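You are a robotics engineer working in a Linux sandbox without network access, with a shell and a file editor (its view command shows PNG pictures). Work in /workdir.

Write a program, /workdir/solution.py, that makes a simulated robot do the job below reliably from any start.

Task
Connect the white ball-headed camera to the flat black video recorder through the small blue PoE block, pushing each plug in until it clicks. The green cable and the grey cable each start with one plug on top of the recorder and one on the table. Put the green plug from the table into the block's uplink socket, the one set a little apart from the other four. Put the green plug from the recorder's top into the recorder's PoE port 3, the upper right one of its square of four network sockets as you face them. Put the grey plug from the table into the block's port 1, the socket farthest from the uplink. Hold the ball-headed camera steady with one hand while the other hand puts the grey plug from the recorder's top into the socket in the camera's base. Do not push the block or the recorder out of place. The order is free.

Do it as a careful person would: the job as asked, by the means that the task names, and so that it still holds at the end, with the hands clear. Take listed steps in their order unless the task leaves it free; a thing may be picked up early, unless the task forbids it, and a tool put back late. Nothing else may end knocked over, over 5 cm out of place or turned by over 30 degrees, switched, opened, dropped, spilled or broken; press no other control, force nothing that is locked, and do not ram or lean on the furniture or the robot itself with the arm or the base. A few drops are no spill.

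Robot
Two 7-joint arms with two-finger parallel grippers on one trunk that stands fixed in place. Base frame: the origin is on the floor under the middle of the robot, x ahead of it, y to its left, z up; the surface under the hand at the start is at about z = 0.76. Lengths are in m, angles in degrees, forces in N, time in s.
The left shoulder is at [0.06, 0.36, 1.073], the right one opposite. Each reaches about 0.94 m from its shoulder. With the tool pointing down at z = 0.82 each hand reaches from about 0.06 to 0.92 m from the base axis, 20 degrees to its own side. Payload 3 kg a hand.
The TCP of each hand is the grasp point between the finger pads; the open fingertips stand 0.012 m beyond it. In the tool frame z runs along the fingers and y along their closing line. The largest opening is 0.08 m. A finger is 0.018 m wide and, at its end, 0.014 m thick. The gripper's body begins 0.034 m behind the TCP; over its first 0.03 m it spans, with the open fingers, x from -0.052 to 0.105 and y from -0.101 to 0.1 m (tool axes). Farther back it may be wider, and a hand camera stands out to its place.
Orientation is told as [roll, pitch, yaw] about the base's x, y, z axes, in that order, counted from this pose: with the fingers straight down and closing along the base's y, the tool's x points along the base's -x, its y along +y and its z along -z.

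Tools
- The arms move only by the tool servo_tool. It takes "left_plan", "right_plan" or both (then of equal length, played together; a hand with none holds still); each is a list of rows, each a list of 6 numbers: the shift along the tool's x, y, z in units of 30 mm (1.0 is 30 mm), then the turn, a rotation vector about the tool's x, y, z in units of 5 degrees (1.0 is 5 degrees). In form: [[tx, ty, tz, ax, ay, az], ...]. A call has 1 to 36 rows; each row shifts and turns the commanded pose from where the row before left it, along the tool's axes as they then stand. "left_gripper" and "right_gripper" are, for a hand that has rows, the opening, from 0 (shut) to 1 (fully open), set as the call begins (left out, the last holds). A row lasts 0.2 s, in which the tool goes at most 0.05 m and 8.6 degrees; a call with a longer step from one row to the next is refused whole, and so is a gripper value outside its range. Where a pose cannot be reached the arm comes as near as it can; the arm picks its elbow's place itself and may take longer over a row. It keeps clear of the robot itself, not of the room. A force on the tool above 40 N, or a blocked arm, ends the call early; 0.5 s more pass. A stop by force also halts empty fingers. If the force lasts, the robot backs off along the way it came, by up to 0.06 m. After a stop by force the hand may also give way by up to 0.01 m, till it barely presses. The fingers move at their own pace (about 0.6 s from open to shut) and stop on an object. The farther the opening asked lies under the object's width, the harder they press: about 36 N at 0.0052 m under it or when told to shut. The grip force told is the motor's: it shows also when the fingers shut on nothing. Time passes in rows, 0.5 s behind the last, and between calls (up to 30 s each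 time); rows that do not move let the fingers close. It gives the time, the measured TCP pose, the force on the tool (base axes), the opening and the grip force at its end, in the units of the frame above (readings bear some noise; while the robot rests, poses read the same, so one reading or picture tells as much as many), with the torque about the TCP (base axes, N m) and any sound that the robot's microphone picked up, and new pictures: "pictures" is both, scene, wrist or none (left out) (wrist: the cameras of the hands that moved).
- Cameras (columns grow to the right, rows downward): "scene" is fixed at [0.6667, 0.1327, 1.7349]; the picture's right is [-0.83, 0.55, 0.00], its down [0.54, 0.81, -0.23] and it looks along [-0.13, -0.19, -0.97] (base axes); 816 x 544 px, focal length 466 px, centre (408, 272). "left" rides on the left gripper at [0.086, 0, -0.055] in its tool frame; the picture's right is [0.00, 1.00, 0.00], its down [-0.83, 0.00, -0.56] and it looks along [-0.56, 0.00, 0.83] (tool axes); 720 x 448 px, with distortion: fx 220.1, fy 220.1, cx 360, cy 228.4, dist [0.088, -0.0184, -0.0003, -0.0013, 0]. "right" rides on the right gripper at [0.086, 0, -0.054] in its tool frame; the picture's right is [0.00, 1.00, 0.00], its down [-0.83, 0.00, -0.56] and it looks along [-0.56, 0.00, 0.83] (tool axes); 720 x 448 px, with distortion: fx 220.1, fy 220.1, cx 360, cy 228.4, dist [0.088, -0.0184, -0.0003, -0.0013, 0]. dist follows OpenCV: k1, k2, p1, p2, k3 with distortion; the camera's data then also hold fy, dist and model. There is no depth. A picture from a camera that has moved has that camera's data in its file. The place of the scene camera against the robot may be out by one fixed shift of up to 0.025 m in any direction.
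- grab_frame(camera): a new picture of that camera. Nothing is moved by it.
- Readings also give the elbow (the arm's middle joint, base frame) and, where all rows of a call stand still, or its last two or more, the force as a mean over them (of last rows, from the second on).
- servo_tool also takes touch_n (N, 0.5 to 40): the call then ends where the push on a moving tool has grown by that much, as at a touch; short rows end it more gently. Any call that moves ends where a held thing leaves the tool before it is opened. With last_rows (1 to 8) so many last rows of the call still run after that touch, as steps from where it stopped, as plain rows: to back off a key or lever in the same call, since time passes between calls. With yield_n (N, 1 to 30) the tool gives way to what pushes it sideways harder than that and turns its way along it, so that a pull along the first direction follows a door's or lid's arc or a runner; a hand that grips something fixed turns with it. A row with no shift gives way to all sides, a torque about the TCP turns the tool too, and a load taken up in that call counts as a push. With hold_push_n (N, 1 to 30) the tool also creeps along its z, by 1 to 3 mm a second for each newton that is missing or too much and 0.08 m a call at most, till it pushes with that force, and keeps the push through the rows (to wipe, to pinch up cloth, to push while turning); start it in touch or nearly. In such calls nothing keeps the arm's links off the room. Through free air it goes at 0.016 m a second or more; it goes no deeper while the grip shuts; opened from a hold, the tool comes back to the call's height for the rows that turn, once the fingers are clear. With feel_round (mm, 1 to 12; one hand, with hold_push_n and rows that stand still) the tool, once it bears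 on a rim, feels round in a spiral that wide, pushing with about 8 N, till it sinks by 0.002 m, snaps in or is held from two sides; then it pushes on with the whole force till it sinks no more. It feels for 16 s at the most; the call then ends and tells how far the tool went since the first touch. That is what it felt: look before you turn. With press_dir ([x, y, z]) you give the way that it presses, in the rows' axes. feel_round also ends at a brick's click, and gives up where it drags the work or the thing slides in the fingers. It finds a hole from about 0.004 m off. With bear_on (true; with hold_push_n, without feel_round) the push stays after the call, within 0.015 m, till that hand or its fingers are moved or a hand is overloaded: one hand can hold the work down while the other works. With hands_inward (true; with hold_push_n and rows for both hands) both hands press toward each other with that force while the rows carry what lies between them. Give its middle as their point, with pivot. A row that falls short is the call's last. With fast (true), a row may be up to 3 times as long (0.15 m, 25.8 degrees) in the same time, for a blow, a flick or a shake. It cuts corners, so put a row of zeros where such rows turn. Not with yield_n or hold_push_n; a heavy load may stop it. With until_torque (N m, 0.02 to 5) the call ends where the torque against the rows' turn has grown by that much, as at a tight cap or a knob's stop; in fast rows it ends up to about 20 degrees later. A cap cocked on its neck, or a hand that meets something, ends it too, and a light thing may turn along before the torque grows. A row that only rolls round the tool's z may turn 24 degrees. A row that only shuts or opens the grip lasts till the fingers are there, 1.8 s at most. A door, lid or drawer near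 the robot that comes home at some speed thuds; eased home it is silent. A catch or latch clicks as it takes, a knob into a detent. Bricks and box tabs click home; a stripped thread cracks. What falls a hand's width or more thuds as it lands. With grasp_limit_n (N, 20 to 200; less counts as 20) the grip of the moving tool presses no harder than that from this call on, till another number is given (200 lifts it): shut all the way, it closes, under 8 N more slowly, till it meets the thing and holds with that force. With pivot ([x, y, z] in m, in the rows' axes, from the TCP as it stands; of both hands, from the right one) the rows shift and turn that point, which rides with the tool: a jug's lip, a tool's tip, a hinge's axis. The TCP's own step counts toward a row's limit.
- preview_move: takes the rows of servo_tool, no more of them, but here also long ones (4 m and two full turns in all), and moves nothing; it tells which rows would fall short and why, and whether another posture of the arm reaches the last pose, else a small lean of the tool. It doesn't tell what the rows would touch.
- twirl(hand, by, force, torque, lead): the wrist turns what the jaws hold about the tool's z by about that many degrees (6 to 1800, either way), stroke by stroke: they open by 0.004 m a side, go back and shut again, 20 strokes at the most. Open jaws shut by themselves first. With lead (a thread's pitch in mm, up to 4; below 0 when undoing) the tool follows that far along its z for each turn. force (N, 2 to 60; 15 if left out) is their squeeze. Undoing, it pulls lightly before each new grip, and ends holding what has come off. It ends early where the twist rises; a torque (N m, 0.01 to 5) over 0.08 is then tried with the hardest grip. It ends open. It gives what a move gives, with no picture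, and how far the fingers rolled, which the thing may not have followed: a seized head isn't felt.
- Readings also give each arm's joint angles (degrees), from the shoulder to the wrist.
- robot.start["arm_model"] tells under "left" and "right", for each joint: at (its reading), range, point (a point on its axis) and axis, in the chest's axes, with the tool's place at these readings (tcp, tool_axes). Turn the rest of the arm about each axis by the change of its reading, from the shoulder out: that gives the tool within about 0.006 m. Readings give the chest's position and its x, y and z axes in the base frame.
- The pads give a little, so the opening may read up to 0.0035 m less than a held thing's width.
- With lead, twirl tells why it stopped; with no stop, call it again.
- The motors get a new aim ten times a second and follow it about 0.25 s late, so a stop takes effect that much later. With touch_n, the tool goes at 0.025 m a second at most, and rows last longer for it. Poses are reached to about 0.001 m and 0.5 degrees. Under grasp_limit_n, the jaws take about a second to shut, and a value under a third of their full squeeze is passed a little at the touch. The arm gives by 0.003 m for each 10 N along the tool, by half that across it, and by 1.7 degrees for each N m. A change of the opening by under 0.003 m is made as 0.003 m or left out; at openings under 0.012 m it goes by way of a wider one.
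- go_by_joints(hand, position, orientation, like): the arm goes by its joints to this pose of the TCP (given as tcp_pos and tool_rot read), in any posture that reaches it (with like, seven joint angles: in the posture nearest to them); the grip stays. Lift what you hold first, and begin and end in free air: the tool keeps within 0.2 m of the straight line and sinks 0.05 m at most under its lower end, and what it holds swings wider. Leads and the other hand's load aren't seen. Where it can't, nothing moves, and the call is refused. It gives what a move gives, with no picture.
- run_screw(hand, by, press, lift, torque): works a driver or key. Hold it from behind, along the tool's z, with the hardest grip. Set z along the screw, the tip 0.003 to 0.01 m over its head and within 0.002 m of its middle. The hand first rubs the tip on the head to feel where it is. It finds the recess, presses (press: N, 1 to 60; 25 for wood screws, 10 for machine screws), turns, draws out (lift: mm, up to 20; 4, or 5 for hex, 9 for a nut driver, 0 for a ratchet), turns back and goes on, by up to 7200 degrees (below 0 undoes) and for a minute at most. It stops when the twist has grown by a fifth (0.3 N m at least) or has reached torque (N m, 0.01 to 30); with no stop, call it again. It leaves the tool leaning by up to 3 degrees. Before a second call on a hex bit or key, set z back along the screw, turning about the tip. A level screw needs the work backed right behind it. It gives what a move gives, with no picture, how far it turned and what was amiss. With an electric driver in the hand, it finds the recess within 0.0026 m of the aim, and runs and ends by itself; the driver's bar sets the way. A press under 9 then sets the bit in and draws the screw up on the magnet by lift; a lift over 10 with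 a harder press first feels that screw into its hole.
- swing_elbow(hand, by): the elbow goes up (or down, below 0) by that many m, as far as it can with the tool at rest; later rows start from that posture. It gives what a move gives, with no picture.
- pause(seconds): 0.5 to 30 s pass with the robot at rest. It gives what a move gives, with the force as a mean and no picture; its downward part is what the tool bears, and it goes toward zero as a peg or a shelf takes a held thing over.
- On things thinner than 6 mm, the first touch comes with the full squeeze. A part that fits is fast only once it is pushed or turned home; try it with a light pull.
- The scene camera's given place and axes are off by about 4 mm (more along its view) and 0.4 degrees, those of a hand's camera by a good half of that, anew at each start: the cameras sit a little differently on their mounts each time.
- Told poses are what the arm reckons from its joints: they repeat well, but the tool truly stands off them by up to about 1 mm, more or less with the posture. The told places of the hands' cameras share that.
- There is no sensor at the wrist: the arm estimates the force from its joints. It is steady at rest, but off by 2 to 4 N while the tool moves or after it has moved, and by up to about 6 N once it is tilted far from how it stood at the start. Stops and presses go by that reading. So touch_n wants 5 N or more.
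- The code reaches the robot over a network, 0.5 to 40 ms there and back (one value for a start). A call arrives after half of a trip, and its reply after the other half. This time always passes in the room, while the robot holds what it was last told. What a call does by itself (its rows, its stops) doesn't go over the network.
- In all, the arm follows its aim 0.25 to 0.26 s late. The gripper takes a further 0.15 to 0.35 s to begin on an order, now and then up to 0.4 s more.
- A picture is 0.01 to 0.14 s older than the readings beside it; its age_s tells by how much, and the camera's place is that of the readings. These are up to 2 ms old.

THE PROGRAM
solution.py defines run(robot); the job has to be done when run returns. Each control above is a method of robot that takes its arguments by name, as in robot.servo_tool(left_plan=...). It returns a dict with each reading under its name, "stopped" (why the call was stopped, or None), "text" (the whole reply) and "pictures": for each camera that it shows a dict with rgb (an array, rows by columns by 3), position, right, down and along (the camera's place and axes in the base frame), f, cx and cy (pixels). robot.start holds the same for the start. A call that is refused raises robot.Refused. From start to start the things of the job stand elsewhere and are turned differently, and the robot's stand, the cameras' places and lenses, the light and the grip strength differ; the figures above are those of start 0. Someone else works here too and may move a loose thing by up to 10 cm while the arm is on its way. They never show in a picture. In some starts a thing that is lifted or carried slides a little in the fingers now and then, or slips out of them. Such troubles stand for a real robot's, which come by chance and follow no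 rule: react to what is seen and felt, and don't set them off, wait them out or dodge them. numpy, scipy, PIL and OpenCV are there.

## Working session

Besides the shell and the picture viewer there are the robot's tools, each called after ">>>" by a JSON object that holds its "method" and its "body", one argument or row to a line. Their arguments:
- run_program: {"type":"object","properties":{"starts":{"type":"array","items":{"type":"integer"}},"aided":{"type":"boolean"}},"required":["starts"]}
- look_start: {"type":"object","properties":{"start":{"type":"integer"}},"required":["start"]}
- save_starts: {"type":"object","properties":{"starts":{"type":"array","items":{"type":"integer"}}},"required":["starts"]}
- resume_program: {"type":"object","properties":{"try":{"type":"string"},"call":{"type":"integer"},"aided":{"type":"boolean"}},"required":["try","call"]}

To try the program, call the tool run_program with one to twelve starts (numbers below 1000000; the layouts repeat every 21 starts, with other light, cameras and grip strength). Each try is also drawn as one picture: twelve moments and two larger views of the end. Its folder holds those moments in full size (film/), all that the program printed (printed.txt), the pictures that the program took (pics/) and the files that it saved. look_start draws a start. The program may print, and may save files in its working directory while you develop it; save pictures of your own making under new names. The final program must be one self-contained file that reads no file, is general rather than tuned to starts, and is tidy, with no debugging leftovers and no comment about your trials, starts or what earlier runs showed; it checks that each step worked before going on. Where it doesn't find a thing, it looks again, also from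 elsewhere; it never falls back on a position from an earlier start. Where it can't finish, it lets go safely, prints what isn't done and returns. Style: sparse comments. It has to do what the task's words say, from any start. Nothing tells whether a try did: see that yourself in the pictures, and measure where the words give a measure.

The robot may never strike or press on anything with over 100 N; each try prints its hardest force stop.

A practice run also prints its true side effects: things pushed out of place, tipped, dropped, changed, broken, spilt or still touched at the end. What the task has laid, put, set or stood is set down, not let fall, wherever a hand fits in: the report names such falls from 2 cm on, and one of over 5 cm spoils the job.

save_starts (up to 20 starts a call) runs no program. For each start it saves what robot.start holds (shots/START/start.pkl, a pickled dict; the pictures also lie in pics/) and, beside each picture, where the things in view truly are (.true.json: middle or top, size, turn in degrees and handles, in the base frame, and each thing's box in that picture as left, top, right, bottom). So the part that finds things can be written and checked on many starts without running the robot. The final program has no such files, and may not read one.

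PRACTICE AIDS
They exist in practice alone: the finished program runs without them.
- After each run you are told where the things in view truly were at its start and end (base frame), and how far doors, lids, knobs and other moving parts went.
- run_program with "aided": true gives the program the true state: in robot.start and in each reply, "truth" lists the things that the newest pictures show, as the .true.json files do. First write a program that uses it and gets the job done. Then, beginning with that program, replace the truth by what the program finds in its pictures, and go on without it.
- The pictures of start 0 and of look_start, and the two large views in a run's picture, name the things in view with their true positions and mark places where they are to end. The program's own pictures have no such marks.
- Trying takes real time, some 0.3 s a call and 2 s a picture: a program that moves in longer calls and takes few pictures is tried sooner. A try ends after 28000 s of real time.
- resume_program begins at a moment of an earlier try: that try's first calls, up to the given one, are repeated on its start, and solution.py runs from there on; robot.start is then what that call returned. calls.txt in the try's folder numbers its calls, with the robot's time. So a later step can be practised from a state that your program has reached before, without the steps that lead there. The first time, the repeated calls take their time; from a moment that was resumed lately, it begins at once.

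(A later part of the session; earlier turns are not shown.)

```bash
cd /workdir/dev; wc -l p*.py; cat p5_find.py
```

```text
   86 p1_geom.py
  179 p2_edges.py
   36 p3_hand.py
  148 p4_models.py
  190 p5_find.py
  144 p6_arm.py
  286 p7_task.py
 1069 total
# ---------------------------------------------------------------- finding

def scan(edges, views, z, yaws, step, count):
    """The places on the table where the pictures, laid out on the plane at z, best match a flat outline."""
    xs, ys = np.arange(0.3, 1.12, step), np.arange(-0.62, 0.62, step)
    grid = np.stack(np.meshgrid(xs, ys, [z], indexing="ij"), -1)[:, :, 0]
    field, weight = 0, 0
    for view in views:
        uv = view.project(grid)
        flat = cv2.GaussianBlur(np.sqrt(sample(view.grey, uv) + 10), (0, 0), 0.8)
        g = np.dstack([cv2.Sobel(flat, -1, 0, 1), cv2.Sobel(flat, -1, 1, 0)]) / 8
        g /= cv2.dilate(np.linalg.norm(g, axis=2), np.ones((5, 5)))[..., None] + 0.1
        free = cv2.erode(sample(view.free, uv), np.ones((5, 5)))
        free *= np.linalg.norm(grid - view.camera[:3, 3], axis=2).astype(np.float32) ** -2
        field, weight = field + g * free[..., None], weight + free
    field = field / (weight[..., None] + 1)
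    edges = np.array(edges)[:, :, :2]
    points = np.concatenate([edges[:, 0] * (1 - t) + edges[:, 1] * t for t in (0.17, 0.5, 0.83)]) * MM / step
    normals = np.tile(edges[:, 2] / np.linalg.norm(edges[:, 2], axis=1, keepdims=True), (3, 1))
    half = int(np.linalg.norm(points, axis=1).max()) + 2
    scores = []
    for yaw in yaws:
        R = pose(yaw=yaw)[:2, :2]
        kernel = np.zeros((2 * half + 1, 2 * half + 1, 2), np.float32)
        np.add.at(kernel, tuple(np.round(points @ R.T).astype(int).T + half), normals @ R.T / len(points))
        scores.append(sum(cv2.filter2D(field[..., k], -1, kernel[..., k], borderType=cv2.BORDER_CONSTANT) for k in (0, 1)))
    best, turn = np.max(scores, 0), np.argmax(scores, 0)
    peaks = np.argwhere(best >= cv2.dilate(best, np.ones((half, half))))
    peaks = peaks[np.argsort(-best[tuple(peaks.T)])[:count]]
    return [pose((xs[i], ys[j], z), yaws[turn[i, j]]) for i, j in peaks]


def tint(points, views):
    """The typical colour at these points, with the gripper's white body as (1, 1, 1)."""
    seen = []
    for view in views:
        uv = view.project(points)
        white = np.median(view.rgb[-8:, 300:420], (0, 1)) + 1
        seen.append((sample(view.rgb, uv) / white)[sample(view.free, uv) > 0.99])
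    seen = np.concatenate(seen)
    return np.median(seen, 0) + 0.01 if len(seen) > 3 else np.zeros(3)


def patch(x, y, z):
    return np.array(list(itertools.product(np.linspace(-x, x, 5), np.linspace(-y, y, 5), [z]))) * MM


class Device:
    """A thing with sockets. Its pose has the origin on the table under its middle."""
    turns = (0,)
    least_lean, best_lean, press = 4, 14, 0.0
    pose = None

    def socket(self, where):
        return self.pose @ pose(np.array(where) * MM)

    def overlap(self, points, margin):
        """How far the points must rise to pass over the thing."""
        x, y, z = np.abs(place(inv(self.pose), points)).T / MM
        return max((((x < a + margin) & (y < b + margin)) * (h + margin - z)).max() for a, b, h in self.bulk) * MM

    def find(self, views):
        """Looks over the whole table."""
        span = (3 * self.step / MM, 0.6 * self.step / MM)
        guesses = [raised(T, -self.height) for T in scan(self.top, views, TABLE + self.height, self.yaws, self.step, 8)]
        guesses = [T for T in guesses if self.looks_right(tint(place(T, self.patch), views))]
        guesses = [search(self.body, T @ pose(yaw=turn), views, 1.0, x=span, y=span) for T in guesses for turn in self.turns]
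        guesses = [(guess, 0.0) for guess, _ in sorted(guesses, key=lambda g: -g[1])[:3]]
        best, found = self.least, None
        for guess, trust in guesses + [(self.pose, 0.05)] * (self.pose is not None):
            guess = pose((*guess[:2, 3], TABLE), heading(guess))
            guess, _ = search(self.body, guess, views, 0.8, x=(3, 1), y=(3, 1), yaw=(5, 1))
            T, _ = fit(self.body, guess, views, (4, 4, 1, 0, 0, 3))
            score = agreement(self.body, T[None], views, 1.0)[0] + trust
            if score > best:
                best, found = score, T
        log("find", self.name, show(found), round(best, 2))  #DEV
        if found is not None:
            self.pose = found
        return found is not None

    def track(self, views, where, reach, turn):
        """Measures the pose anew from close pictures, if the socket is within reach (mm) of where it was."""
        step = max(reach / 8, 0.5)
        guess = pose((*self.pose[:2, 3], TABLE), heading(self.pose))
        guess, _ = search(self.face, guess, views, 0.5 + step / 2, where,
                          x=(reach, 2 * step), y=(reach, step), z=(2, step), yaw=(turn, 2))
        T, share = fit(self.face, guess, views, (2, 2, 1, 0.15, 0.15, 1.5), where)
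        log("track", self.name, show(T @ pose(np.array(where) * MM)), round(share, 2), len(views))  #DEV
        if share > 0.5:
            self.pose = T
        return share > 0.5

    def centre(self, view, where):
        """Corrects the socket's place across the line of sight from the picture that also shows the plug."""
        T, share = fit(MOUTH, self.socket(where), [view], (0, 0.6, 0.6, 0, 0, 0), reaches=(1.75, 1.25))
        log("centre", show(inv(self.socket(where)) @ T)[1:3], round(share, 2))  #DEV
        if share > 0.5:
            self.pose = T @ pose(-np.array(where) * MM)

    def pushed(self, arm, where):
        """Follows the thing as a plug shoves it; a heavy or held one stays put."""


class Block(Device):
    name, height, step, least, yaws = "PoE block", 0.03, 0.003, 0.5, np.arange(-90, 90, 4)
    top, body, face, patch = BLOCK_TOP, Model(BLOCK_TOP), BLOCK_FACE, patch(30, 50, 30)
    bulk = [(40, 63, 30)]
    press = 0.7

    @staticmethod
    def looks_right(c):
        return c[2] > 1.22 * c[0]

    def pushed(self, arm, where):
        view = arm.look()
        arm.hide_plug(view)
        guess, _ = search(self.face, self.pose, [view], 0.5, where, x=(8, 1), y=(2, 0.5), yaw=(4, 1))
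        self.pose, _ = fit(self.face, guess, [view], (2, 1, 0.15, 0, 0, 1.5), where)


class Recorder(Device):
    name, height, step, least, yaws = "recorder", RECORDER_HEIGHT, 0.005, 0.36, np.arange(-90, 90, 2)
    top, body, face, patch = RECORDER_TOP, Model(RECORDER_TOP), RECORDER_FACE, patch(120, 160, 47)
    bulk = [(143, 188, 47)]

    @staticmethod
    def looks_right(c):
        return 0.7 * c.max() < c.min() and c.max() < 0.75 and c[2] < 1.1 * c[1]

    def under(self, T):
        x, y, _ = place(inv(self.pose), T[:3, 3])
        return abs(x) < 0.1425 and abs(y) < 0.1875


class Turret(Device):
    name, height, step, least, yaws, turns = "camera", 0.015, 0.003, 0.6, [0], range(0, 360, 12)
    top, body, face, patch = ring((0, 0, 0), TurretShape.BASE, EZ), TurretBody(), TurretFront(), patch(20, 20, 40)
    bulk = [(38, 34, 90), (62, 48, 23)]
    least_lean, best_lean = 15, 20

    @staticmethod
    def looks_right(c):
        return c.min() > 0.5


def plug_colour(T, view):
    boot = np.array([(x, y, 4) for x in (-9, -6, -3) for y in (-4, 4)] + [(-14, 0, 3), (-18, 0, 3)]) * MM
    c = tint(place(T, boot), [view])
    if c[1] > 1.1 * max(c[0], c[2]):
        return "green"
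    return "grey" if c.min() > max(0.68 * c.max(), 0.3) else None


def plug_likeness(T, view):
    """The correlation of the picture with a bright plug that has a white nose and a cord."""
    x, y = np.meshgrid(np.arange(-42, 36.1, 1.5), np.arange(-12, 12.1))
    half = np.interp(x, (-23, -12, -10, 2, 3), (2.8, 5.3, 6.7, 6.7, 6))
    shape = np.clip(np.minimum(half - abs(y), NOSE + 0.5 - x) / 3 + 0.5, 0, 1)
    uv = view.project(place(T, np.dstack([x, y, np.full_like(x, 2)]) * MM))
    light = np.sqrt(sample(view.rgb, uv)[..., 1] + 10)
    used = (sample(view.free, uv) > 0.99) & (x >= -30)
    nose = tint(place(shifted(T, 0.014), patch(5, 3, 3)), [view])
    cord = np.median(np.ptp(light[:, x[0] < -28], axis=0))
    CORD.append(cord / np.ptp(light))  #DEV
    if used.mean() < 0.6 or nose[1] > 1.28 * nose[0] or cord < 0.0 * np.ptp(light):
        return 0.0
    return np.corrcoef(shape[used], light[used])[0, 1]


CORD = []  #DEV
def fit_plug(guess, views, reach, turn):
    """The plug's pose, a score up to 1 and its colour, from the nearest picture that shows the place."""
    view = min(views, key=lambda view: apart(view.camera, guess) - sample(view.free, view.project(guess[None, :3, 3]))[0])
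    guess, _ = search(PLUG, guess, [view], 0.8, x=(reach, 1), y=(reach, 1), yaw=(turn, 2.5))
    T, _ = fit(PLUG, guess, [view], (2, 2, 0.5, 0, 0, 4))
    return T, (plug_likeness(T, view) + agreement(PLUG, T[None], [view], 0.6)[0]) / 2, plug_colour(T, view)


def find_plugs(views, recorder):
    """Pose, score and colour of what looks like a plug on the table or on the recorder."""
    found = []
    for z in (TABLE + PLUG_HEIGHT, TABLE + RECORDER_HEIGHT + PLUG_HEIGHT):
        on_top = z > TABLE + RECORDER_HEIGHT
        for guess in scan(PLUG.edges / MM, views, z + 0.003, np.arange(0, 360, 10), 0.0016, 24):
            if recorder.under(guess) == on_top:
                found.append(fit_plug(raised(guess, -0.003), views, 4, 10))
    for T, score, colour in found: colour and score > 0.7 and log("plug", colour, show(T), round(score, 2))  #DEV
    return found
```

```bash
cd /workdir/dev; cat p7_task.py
```

```text
# ---------------------------------------------------------------- the job

SEATED = 13.0
RIDE_HEIGHT = -1.2
LEANS = range(-10, 30)
TRIES = 6
SURVEYS = ((0.62, 0.21, 1.0), (0.70, 0.15, 0.98), (0.55, 0.32, 1.0), (0.72, 0.33, 0.95))
OFFSETS = ((0, 0), (0, 0.4), (0.6, 0.2), (-0.6, 0.2), (0, -0.6))


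def grip_on_boot(lean):
    """The hand's pose in the plug's frame: fingertips just off the table and clear of the socket."""
    s, c = np.sin(np.radians(lean)), np.cos(np.radians(lean))
    return tool(np.array([4.5 - 12 * s - 9 * c, 0, -3.5 + 12 * c + 9 * abs(s)]) * MM, 0, lean)


def leans_in_reach(arm, *plugs):
    return [lean for lean in LEANS if all(arm.reaches(plug @ grip_on_boot(lean)) for plug in plugs)]


def before(socket, gap, y=0.0, z=0.0):
    """The pose of a plug whose nose is gap mm short of the socket's mouth."""
    return shifted(socket, -(gap + NOSE) * MM, y * MM, (z + RIDE_HEIGHT) * MM)


def depth_in(socket, plug):
    return place(inv(socket) @ plug, NOSE * MM * EX)[0] / MM


class Link:
    """One plug and the socket that it belongs in."""

    def __init__(self, words, colour, on_recorder, device, where):
        self.words, self.colour, self.on_recorder, self.device, self.where = words, colour, on_recorder, device, where
        self.plug, self.origin, self.grip, self.done = None, None, None, False

    def socket(self):
        return self.device.socket(self.where)


class Job:
    def __init__(self, robot):
        self.rig = Rig(robot)
        self.left, self.right = self.arms = [Arm(self.rig, hand) for hand in HANDS]
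        self.block, self.recorder, self.turret = self.devices = Block(), Recorder(), Turret()
        self.links = [
            Link("the green plug from the table in the block's uplink", "green", False, self.block, UPLINK),
            Link("the grey plug from the table in the block's port 1", "grey", False, self.block, BLOCK_PORT_1),
            Link("the green plug from the recorder in its port 3", "green", True, self.recorder, RECORDER_PORT_3),
            Link("the grey plug from the recorder in the camera", "grey", True, self.turret, TURRET_SOCKET)]
        self.doubted = []

    def other(self, arm):
        return self.left if arm is self.right else self.right

    def survey(self, link):
        """Looks from above, from further places if need be, till the plug and its socket are found."""
        for x, y, z in SURVEYS:
            for arm in self.arms:
                arm.travel(tool((x, y * arm.side, z), 0, -8), 0.95, grip=1, rest=2)
            views = [arm.look() for arm in self.arms]
            found = [device for device in self.devices if device.find(views)]
            if all(device.pose is not None for device in self.devices):
                if link in self.match(find_plugs(views, self.recorder)) and link.device in found:
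                    return
        raise Trouble("the plug or its socket was not found")

    def merit(self, link, T, score):
        if not any(leans_in_reach(arm, T) for arm in self.arms):
            return 0.0
        score -= 0.1 * sum(apart(T, doubt) < 0.02 for doubt in self.doubted)
        return score * (self.recorder.under(T) == link.on_recorder) if link.plug is None else score - 0.3 * apart(T, link.plug)

    def match(self, plugs):
        """Shares the plugs out among the open links, by colour and by where each was last seen."""
        offers = [(self.merit(link, T, score), link, T) for link in self.links for T, score, colour in plugs
                  if colour == link.colour and not link.done]
        taken = {link: link.plug for link in self.links if link.done}
        for merit, link, T in sorted(offers, key=lambda offer: -offer[0]):
            if merit > 0.66 and link not in taken and all(apart(T, U) > 0.025 for U in taken.values()):
                link.plug = taken[link] = T
        return taken

    def rise(self, T, parts=Arm.UNDERSIDE, margin=15):
        """How far a hand must rise from this pose to be clear of the things."""
        return max(device.overlap(place(T, parts), margin) for device in self.devices)

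    def choose_arm(self, link):
        socket = link.socket()
        arms = sorted(self.arms, key=lambda arm: np.linalg.norm(socket[:3, 3] - arm.shoulder))
        if link.device is self.turret:
            arms = [self.left if -160 < heading(socket) < -40 else self.right]
        for arm in arms:
            leans = leans_in_reach(arm, before(socket, 2 - SEATED), before(socket, 25))
            if leans and leans_in_reach(arm, link.plug):
                arm.least_lean = max(leans[0], link.device.least_lean)
                return arm
        raise Trouble("no hand reaches both the plug and its socket")

    def choose_lean(self, arm, link, pitch):
        """The lean that keeps the hand off the things and best suits the socket, for a plug that lies so pitched."""
        wish = max(link.device.best_lean, arm.least_lean + 4) + pitch
        return min(leans_in_reach(arm, link.plug), default=wish,
                   key=lambda lean: abs(lean - wish) + 20 * self.rise(link.plug @ grip_on_boot(lean), Arm.BODY, 2) / MM)

    def pick(self, arm, link):
        above = [link.plug @ tool((x, 0, 0.06)) for x in (0.05, 0.03, 0.01)]
        above = next(filter(arm.reaches, above), raised(link.plug @ grip_on_boot(self.choose_lean(arm, link, 0)), 0.05))
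        arm.travel(raised(above, self.rise(above)), 0.9, grip=0.6, rest=2)
        views = [arm.look()]
        plug, likeness, colour = fit_plug(link.plug, views, 12, 25)
        log("pick", show(plug), round(likeness, 2), colour, agreement(PLUG, plug[None], views, 0.8))  #DEV
        if colour != link.colour or likeness + agreement(PLUG, plug[None], views, 0.8)[0] < 1.27:
            self.doubted.append(link.plug)
            raise Trouble("the plug is not where it seemed to be")
        link.plug = plug
        link.origin = plug if link.origin is None else link.origin
        lean = self.choose_lean(arm, link, 0)
        over = raised(plug @ grip_on_boot(lean), 0.045)
        arm.move(raised(over, self.rise(over)), raised(over, -0.028), pace=0.025, grip=0.35, rest=2)
        self.grasp(arm, link, lean)
        pitch = lean - arm.lean_on_plug()
        better = self.choose_lean(arm, link, pitch)
        if (arm.slant() > -3 or pitch < -3) and abs(better - lean) > 2:
            arm.held = None
            arm.fingers(0.35)
            self.grasp(arm, link, better)
        self.check_grip(arm, 4)

    def grasp(self, arm, link, lean):
        log("grasp", lean)  #DEV
        link.grip = grip_on_boot(lean)
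        arm.move(link.plug @ link.grip, pace=0.005, touch_n=12, rest=1)
        arm.fingers(0)
        if not 0.0105 < arm.width() < 0.0165:
            raise Trouble("the fingers did not close on the plug's boot")
        arm.held = inv(arm.at()) @ shifted(link.plug, y=place(inv(link.plug), arm.at()[:3, 3])[1])
        arm.look_at_plug(arm.look())

    def carry(self, arm, plug):
        """Takes the held plug to this pose, as low as the things on the way allow."""
        goal = arm.holding(plug)
        height = max(T[2, 3] + self.rise(T) for T in [arm.aim] + arm.between(arm.aim, goal, 0.02))
        arm.move(at_least(arm.aim, height), at_least(goal, height), goal, pace=0.025, rest=1)

    def hold_turret(self, arm):
        """Takes the ball from the side away from the socket, the wrist tilted out of the other arm's way."""
        def grip(lean):
            ways = [self.turret.pose @ tool((0, 0, TurretShape.BALL_HEIGHT * MM), 180, lean, roll) for roll in (15, -15)]
            return shifted(min(ways, key=lambda T: T[:3, 2] @ (arm.shoulder - T[:3, 3])), x=0.004, z=-0.007)
        lean = next((lean for lean in range(20, 6, -2) if arm.reaches(shifted(grip(lean), z=-0.09))), 6)
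        arm.travel(self.beside_turret(arm, grip(lean)), 0.95, grip=1)
        arm.steadies = True
        arm.move(shifted(grip(lean), z=-0.09), shifted(grip(lean), z=-0.065), rest=2)
        view = arm.look()
        guess, _ = search(self.turret.body, self.turret.pose, [view], 1.0, x=(12, 1.5), y=(12, 1.5))
        T, share = fit(self.turret.body, guess, [view], (3, 3, 0.5, 0, 0, 1))
        log("hold", show(T), round(share, 2), lean)  #DEV
        if share < 0.45:
            raise Trouble("the camera is no longer where it was")
        self.turret.pose = T
        arm.move(shifted(grip(lean), z=-0.04), pace=0.02)
        arm.move(grip(lean), pace=0.008, touch_n=12, rest=1)
        arm.fingers(0)
        if not 0.064 < arm.width() < 0.076:
            raise Trouble("the fingers did not close on the camera's ball")

    def beside_turret(self, arm, T):
        return pose(0.22 * arm.side * EY + 0.03 * self.turret.pose[:3, 0]) @ at_least(T, 0.93)

    def line_up(self, arm, link):
        """Measures the socket from both sides of the held plug, then past the plug's nose."""
        views, seen = [], False
        for y in (-25, 25):
            arm.go(arm.holding(before(link.socket(), 22, y, 38)), pace=0.015, rest=2)
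            views.append(arm.look())
            seen |= arm.look_at_plug(views[-1])
        if not link.device.track(views, link.where, 14, 8):
            raise Trouble(f"the {link.device.name} is no longer where it was")
        self.check_grip(arm, 8)
        arm.move(arm.holding(before(link.socket(), 12, 0, 1)), pace=0.015, rest=2)
        view = arm.look()
        if not (arm.look_at_plug(view, 0.55) or seen):
            raise Trouble("the plug is not to be made out in the fingers")
        link.device.track(views + [view], link.where, 2, 0)
        link.device.centre(view, link.where)
        self.check_grip(arm, 4)

    def check_grip(self, arm, most_slant):
        tips = place(inv(arm.held), corners((-9, 0, 12), (9, 0, 12))) / MM
        log("grip", arm.least_lean, round(arm.slant(), 1), round(tips[:, 0].max(), 1), round(tips[:, 2].min(), 1))  #DEV
        clear = tips[:, 0].max() < NOSE - SEATED - 1.5 and -6.3 < tips[:, 2].min() < 0
        if not (clear and arm.width() < 0.0138 and arm.slant() < most_slant and arm.lean_on_plug() < LEANS[-1] + 3):
            raise Trouble("the plug sits badly in the fingers")

    def push_home(self, arm, link, y, z):
        """Slants the nose down into the mouth and pushes it along the socket's floor; tells whether it clicked.

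        A light thing is also pressed to the table a little, so that it does not slide ahead of the plug."""
        socket, clicks, shoved = link.socket(), self.rig.clicks, 0.0
        arm.move(arm.holding(before(socket, 3, y, z + 1.7)), pace=0.008, rest=1)
        for depth, least, give in ((4, 1, 2), (8, 4.5, 2.5), (14, 7, 4), (15, 8, 4), (16, 8, 4), (17, 8, 4)):
            ride = z - link.device.press * (depth > 8)
            arm.go(arm.holding(before(socket, -depth - shoved, y, ride)), pace=0.003, rest=2)
            link.device.pushed(arm, link.where)
            lag = depth + shoved - depth_in(socket, arm.at() @ arm.held)
            reached = depth_in(link.socket(), arm.at() @ arm.held)
            shoved = max(depth_in(socket, arm.at() @ arm.held) - reached, 0)
            log("PUSH", depth, "nose", place(inv(socket) @ arm.at() @ arm.held, NOSE * MM * EX) / MM, "reached", round(reached, 1), "lag", round(lag, 1), "shoved", round(shoved, 1), "F", socket[:3, :3].T @ arm.force(), self.rig.clicks - clicks)  #DEV
            if self.rig.clicks > clicks or reached < least or lag > give or shoved > 10:
                break
        if self.rig.clicks == clicks:
            arm.go(shifted(arm.at() @ arm.held, -0.002) @ inv(arm.held), pace=0.003, rest=2)
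        if self.rig.clicks == clicks:
            arm.move(arm.holding(before(socket, 12, y, z)), pace=0.005, touch_n=12)
        return self.rig.clicks > clicks

    def connect(self, link):
        self.survey(link)
        arm = self.choose_arm(link)
        log("connect", link.words, arm.hand, self.choose_lean(arm, link, 0))  #DEV
        self.other(arm).park()
        self.pick(arm, link)
        self.carry(arm, before(link.socket(), 30, 0, 38))
        if link.device is self.turret:
            self.hold_turret(self.other(arm))
        home = None
        for y, z in OFFSETS:
            self.line_up(arm, link)
            home = link.socket() if home is None else home
            if self.push_home(arm, link, y, z):
                break
        else:
            raise Trouble("the plug did not go in")
        link.done = True
        if apart(home, link.socket()) > 0.005:
            arm.go(arm.holding(before(home, -SEATED)), pace=0.003, touch_n=12)
        link.plug = arm.at() @ arm.held

    def let_go(self, link):
        """Frees and parks both hands; a plug that is not in its socket is laid back where it first lay."""
        for arm in sorted(self.arms, key=lambda arm: not arm.steadies):
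            with contextlib.suppress(Trouble):
                if arm.held is not None and not link.done:
                    self.lay_back(arm, link)
            arm.held = None
            with contextlib.suppress(Trouble):
                self.withdraw(arm)
            arm.steadies = False
            arm.park()

    def lay_back(self, arm, link):
        link.plug = arm.at() @ arm.held
        if not arm.empty():
            arm.held, arm.least_lean = inv(link.grip), LEANS[0]
            self.carry(arm, raised(link.origin, 0.025))
            arm.go(arm.holding(raised(link.origin, 0.002)), pace=0.004, touch_n=6)
            link.plug = link.origin

    def withdraw(self, arm):
        if arm.steadies:
            arm.fingers(1)
            arm.go(shifted(arm.aim, z=-0.06), pace=0.02)
            arm.go(self.beside_turret(arm, arm.aim))
        elif arm.aim[2, 3] < 0.9:
            arm.fingers(0.3)
            arm.go(raised(arm.aim, 0.05), pace=0.02)

    def run(self):
        for link in self.links * TRIES:
            if not link.done:
                try:
                    self.connect(link)
                except Trouble as trouble:
                    print(f"Trouble with {link.words}: {trouble}.")
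                    log("TROUBLE", trouble)  #DEV
                self.let_go(link)
        for arm in self.arms:
            arm.park()
        for link in self.links:
            if not link.done:
                print("NOT done:", link.words)


def run(robot):
    Job(robot).run()
```

```bash
cd /workdir/dev; cat p1_geom.py p6_arm.py
```

```text
"""Wires a turret camera to a video recorder through a PoE block.

Things are found in the hand cameras' pictures by fitting edge models of their shapes. A pose is a
4x4 matrix; a thing's x axis is the way a plug goes in, its z axis is up. Models are in millimetres.
"""
import contextlib
import itertools

import cv2
import numpy as np
from scipy.spatial.transform import Rotation

MM = 0.001
EX, EY, EZ = np.eye(3)
DOWN = np.diag([-1.0, 1.0, -1.0])
HANDS = ("left", "right")


# ---------------------------------------------------------------- poses

def pose(p=(0, 0, 0), yaw=0.0, pitch=0.0, roll=0.0):
    """Pitch raises the x axis."""
    T = np.eye(4)
    T[:3, :3] = Rotation.from_euler("xyz", [roll, -pitch, yaw], degrees=True).as_matrix()
    T[:3, 3] = p
    return T


def tool(p=(0, 0, 0), yaw=0.0, lean=0.0, roll=0.0):
    """Fingers down, leaning forward by lean."""
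    T = pose(p, yaw, lean, roll)
    T[:3, :3] = T[:3, :3] @ DOWN
    return T


def shifted(T, x=0.0, y=0.0, z=0.0):
    return T @ pose((x, y, z))


def raised(T, z):
    return pose((0, 0, z)) @ T


def at_least(T, z):
    return raised(T, max(z - T[2, 3], 0.0))


def angles(T):
    """Yaw, pitch and roll as pose() takes them."""
    roll, pitch, yaw = Rotation.from_matrix(T[:3, :3]).as_euler("xyz", degrees=True)
    return yaw, -pitch, roll


def heading(T):
    return np.degrees(np.arctan2(T[1, 0], T[0, 0]))


def wrap(angle):
    return (angle + 180.0) % 360.0 - 180.0


def inv(T):
    return np.linalg.inv(T)


def place(T, points):
    return points @ T[:3, :3].T + T[:3, 3]


def apart(A, B):
    return float(np.linalg.norm(A[:3, 3] - B[:3, 3]))


def turn_between(A, B):
    return float(np.degrees(Rotation.from_matrix(A[:3, :3].T @ B[:3, :3]).magnitude()))


def nudges(q, pivot=(0, 0, 0)):
    """Poses from rows of (x, y, z in mm, roll, pitch, yaw in degrees), turning about pivot (mm)."""
    q = np.atleast_2d(q)
    T = np.tile(np.eye(4), (len(q), 1, 1))
    T[:, :3, :3] = Rotation.from_euler("xyz", q[:, 3:] * [1, -1, 1], degrees=True).as_matrix()
    T[:, :3, 3] = (q[:, :3] + pivot - T[:, :3, :3] @ pivot) * MM
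    return T


# ---------------------------------------------------------------- the arms

class Trouble(Exception):
    """A step did not work."""


class Rig:
    """The robot and its latest readings."""

    def __init__(self, robot):
        self.robot, self.reading, self.clicks = robot, robot.start, 0

    def servo(self, **arguments):
        try:
            self.reading = self.robot.servo_tool(**arguments)
        except self.robot.Refused as refusal:
            raise Trouble(f"a move was refused: {refusal}")
        self.clicks += "snap" in str(self.reading.get("heard", ""))
        return not self.reading["stopped"]


class Arm:
    FLANGE, WRIST_OFFSET, REACH = 0.207, 0.088, 0.712
    GRIP_POINT = (-4, 0, 0)
    BODY = np.array([(x, y, -34) for x in (-52, -10, 35) for y in range(-100, 101, 25)]
                    + [(x, y, -38) for x in (70, 105) for y in (-22, 22)]) * MM
    UNDERSIDE = np.vstack([BODY, np.array([(x, y, 12) for x in (-25, 9) for y in (-30, 0, 30)]) * MM])

    def __init__(self, rig, hand):
        self.rig, self.hand = rig, hand
        self.side = 1 if hand == "left" else -1
        self.shoulder = np.add(rig.reading["chest position"], rig.reading["arm_model"][hand]["point"][0])
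        self.eye = Eye(rig.reading["pictures"][hand], self.at(), self.width())
        self.aim = self.at()
        self.held, self.least_lean, self.steadies = None, 0, False

    def at(self):
        roll, pitch, yaw = self.rig.reading[self.hand + "_tool_rot"]
        return tool(self.rig.reading[self.hand + "_tcp_pos"], yaw, -pitch, roll)

    def width(self):
        return self.rig.reading[self.hand + "_width"]

    def empty(self):
        return self.width() < 0.009

    def force(self):
        return np.array(self.rig.reading[self.hand + "_force"])

    def reaches(self, T):
        way = place(T, -self.FLANGE * EZ) - self.shoulder
        along = way @ T[:3, 2]
        return np.hypot(along, np.sqrt(way @ way - along ** 2) - self.WRIST_OFFSET) < self.REACH

    def stance(self, T):
        """Place, yaw, lean and roll, with the yaw counted the way round that the wrist can turn."""
        yaw, lean, roll = angles(T @ tool())
        middle = -60 * self.side
        return np.r_[T[:3, 3], middle + wrap(yaw - middle), lean, roll]

    def between(self, start, goal, pace):
        a, b = self.stance(start), self.stance(goal)
        count = int(1.6 * max(apart(start, goal) / pace, np.linalg.norm((b - a)[3:]) / 8)) + 1
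        eased = (1 - np.cos(np.linspace(0, np.pi, count + 1)[1:])) / 2
        return [tool(v[:3], *v[3:]) for v in a + eased[:, None] * (b - a)]

    def row(self, goal):
        """The servo counts in tenths of a millimetre, so the aim is kept in such steps too."""
        step = inv(self.aim) @ goal
        shift, turn = step[:3, 3].round(4), Rotation.from_matrix(step[:3, :3]).as_rotvec(degrees=True).round(1)
        step[:3, 3], step[:3, :3] = shift, Rotation.from_rotvec(turn, degrees=True).as_matrix()
        self.aim = self.aim @ step
        return np.r_[shift / 0.03, turn / 5].tolist()

    def go(self, *goals, pace=0.045, grip=None, rest=0, **options):
        """Moves through the poses and tells whether the hand arrived."""
        path = (self.aim,) + goals
        rows = [self.row(T) for A, B in zip(path, path[1:]) for T in self.between(A, B, pace)] + [[0.0] * 6] * rest
        if grip is not None:
            options[self.hand + "_gripper"] = grip
        ran = all(self.rig.servo(**{self.hand + "_plan": rows[i:i + 36]}, **options) for i in range(0, len(rows), 36))
        arrived = ran and apart(self.at(), self.aim) < 0.008 and turn_between(self.at(), self.aim) < 3
        log("go", self.hand, self.rig.reading["t"], self.stance(path[-1]) * [1e3, 1e3, 1e3, 1, 1, 1], "err", (self.at() - path[-1])[:3, 3] / MM, round(turn_between(self.at(), self.aim), 1), "F", self.force(), self.width(), self.rig.reading[self.hand + "_grasp_force"], self.rig.reading["stopped"] or "", self.rig.reading.get("heard", ""), "" if arrived else "SHORT", [l for l in self.rig.reading["text"].splitlines() if not l.startswith(("t:", "left", "right", "chest", "heard"))] or "")  #DEV
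        if not arrived:
            self.aim = self.at()
        if self.held is not None and self.empty():
            raise Trouble("the plug slipped out of the fingers")
        return arrived

    def move(self, *goals, **options):
        """Moves through free air; where the hand comes to rest corrects the reckoning of its aim."""
        if not self.go(*goals, **options):
            raise Trouble(f"the {self.hand} hand was stopped on its way")
        if options.get("rest") and "touch_n" not in options and np.linalg.norm(self.force()) < 6:
            miss = inv(self.aim) @ self.at()
            turn = Rotation.from_matrix(miss[:3, :3]).as_rotvec()
            miss[:3, 3] *= 1.0 if np.linalg.norm(miss[:3, 3]) > 0.0015 else 0.3
            miss[:3, :3] = Rotation.from_rotvec(turn * (1.0 if np.linalg.norm(turn) > 0.02 else 0.2)).as_matrix()
            self.aim = self.aim @ miss

    def travel(self, goal, height, **options):
        self.move(at_least(self.aim, height), at_least(goal, height), goal, **options)

    def fingers(self, opening):
        self.go(grip=opening, rest=4)

    def park(self):
        with contextlib.suppress(Trouble):
            self.travel(tool((0.45, 0.42 * self.side, 1.0)), 0.95)

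    def lean_on_plug(self):
        return angles(inv(self.held) @ tool())[1]

    def slant(self):
        """How far the held plug's nose has to point up for the hand to keep its least lean."""
        return self.least_lean - self.lean_on_plug()

    def holding(self, plug):
        """The hand's pose that puts the held plug's nose where it is at this pose."""
        return plug @ nudges((0, 0, 0, 0, max(self.slant(), 0), 0), NOSE * EX)[0] @ inv(self.held)

    def look(self):
        picture = self.rig.robot.grab_frame(camera=self.hand)
        dump(self, picture)  #DEV
        return self.eye.view(picture["pictures"][self.hand], self.at(), self.width())

    def look_at_plug(self, view, least=0.7):
        """Measures how the plug sits in the fingers; tells whether it was made out."""
        before, pivot = view.hand @ self.held, self.GRIP_POINT
        guesses = [search(PLUG_FRONT, before @ nudges((0, 0, 0, 0, pitch, 0), pivot)[0], [view], 0.6, pivot,
                          y=(0.5, 0.5), z=(6, 0.5), pitch=(3, 1)) for pitch in range(-30, 31, 6)]
        guess, score = max(guesses, key=lambda g: g[1] - 0.003 * turn_between(g[0], before) - 12 * apart(g[0], before))
        T, share = fit(PLUG_FRONT, guess, [view], (0, 0.4, 0.5, 0, 2, 0.3), pivot, (1.5, 1.25))
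        log("held", show(inv(before) @ T), "nose", place(inv(before) @ T, NOSE * MM * EX) / MM - NOSE * EX, round(score, 2), round(share, 2))  #DEV
        if share > least:
            self.held = inv(view.hand) @ T
        self.hide_plug(view)
        return share > least

    def hide_plug(self, view):
        for low, high in PLUG_BOXES:
            view.cover(place(view.hand @ self.held, corners(low, high)))
```

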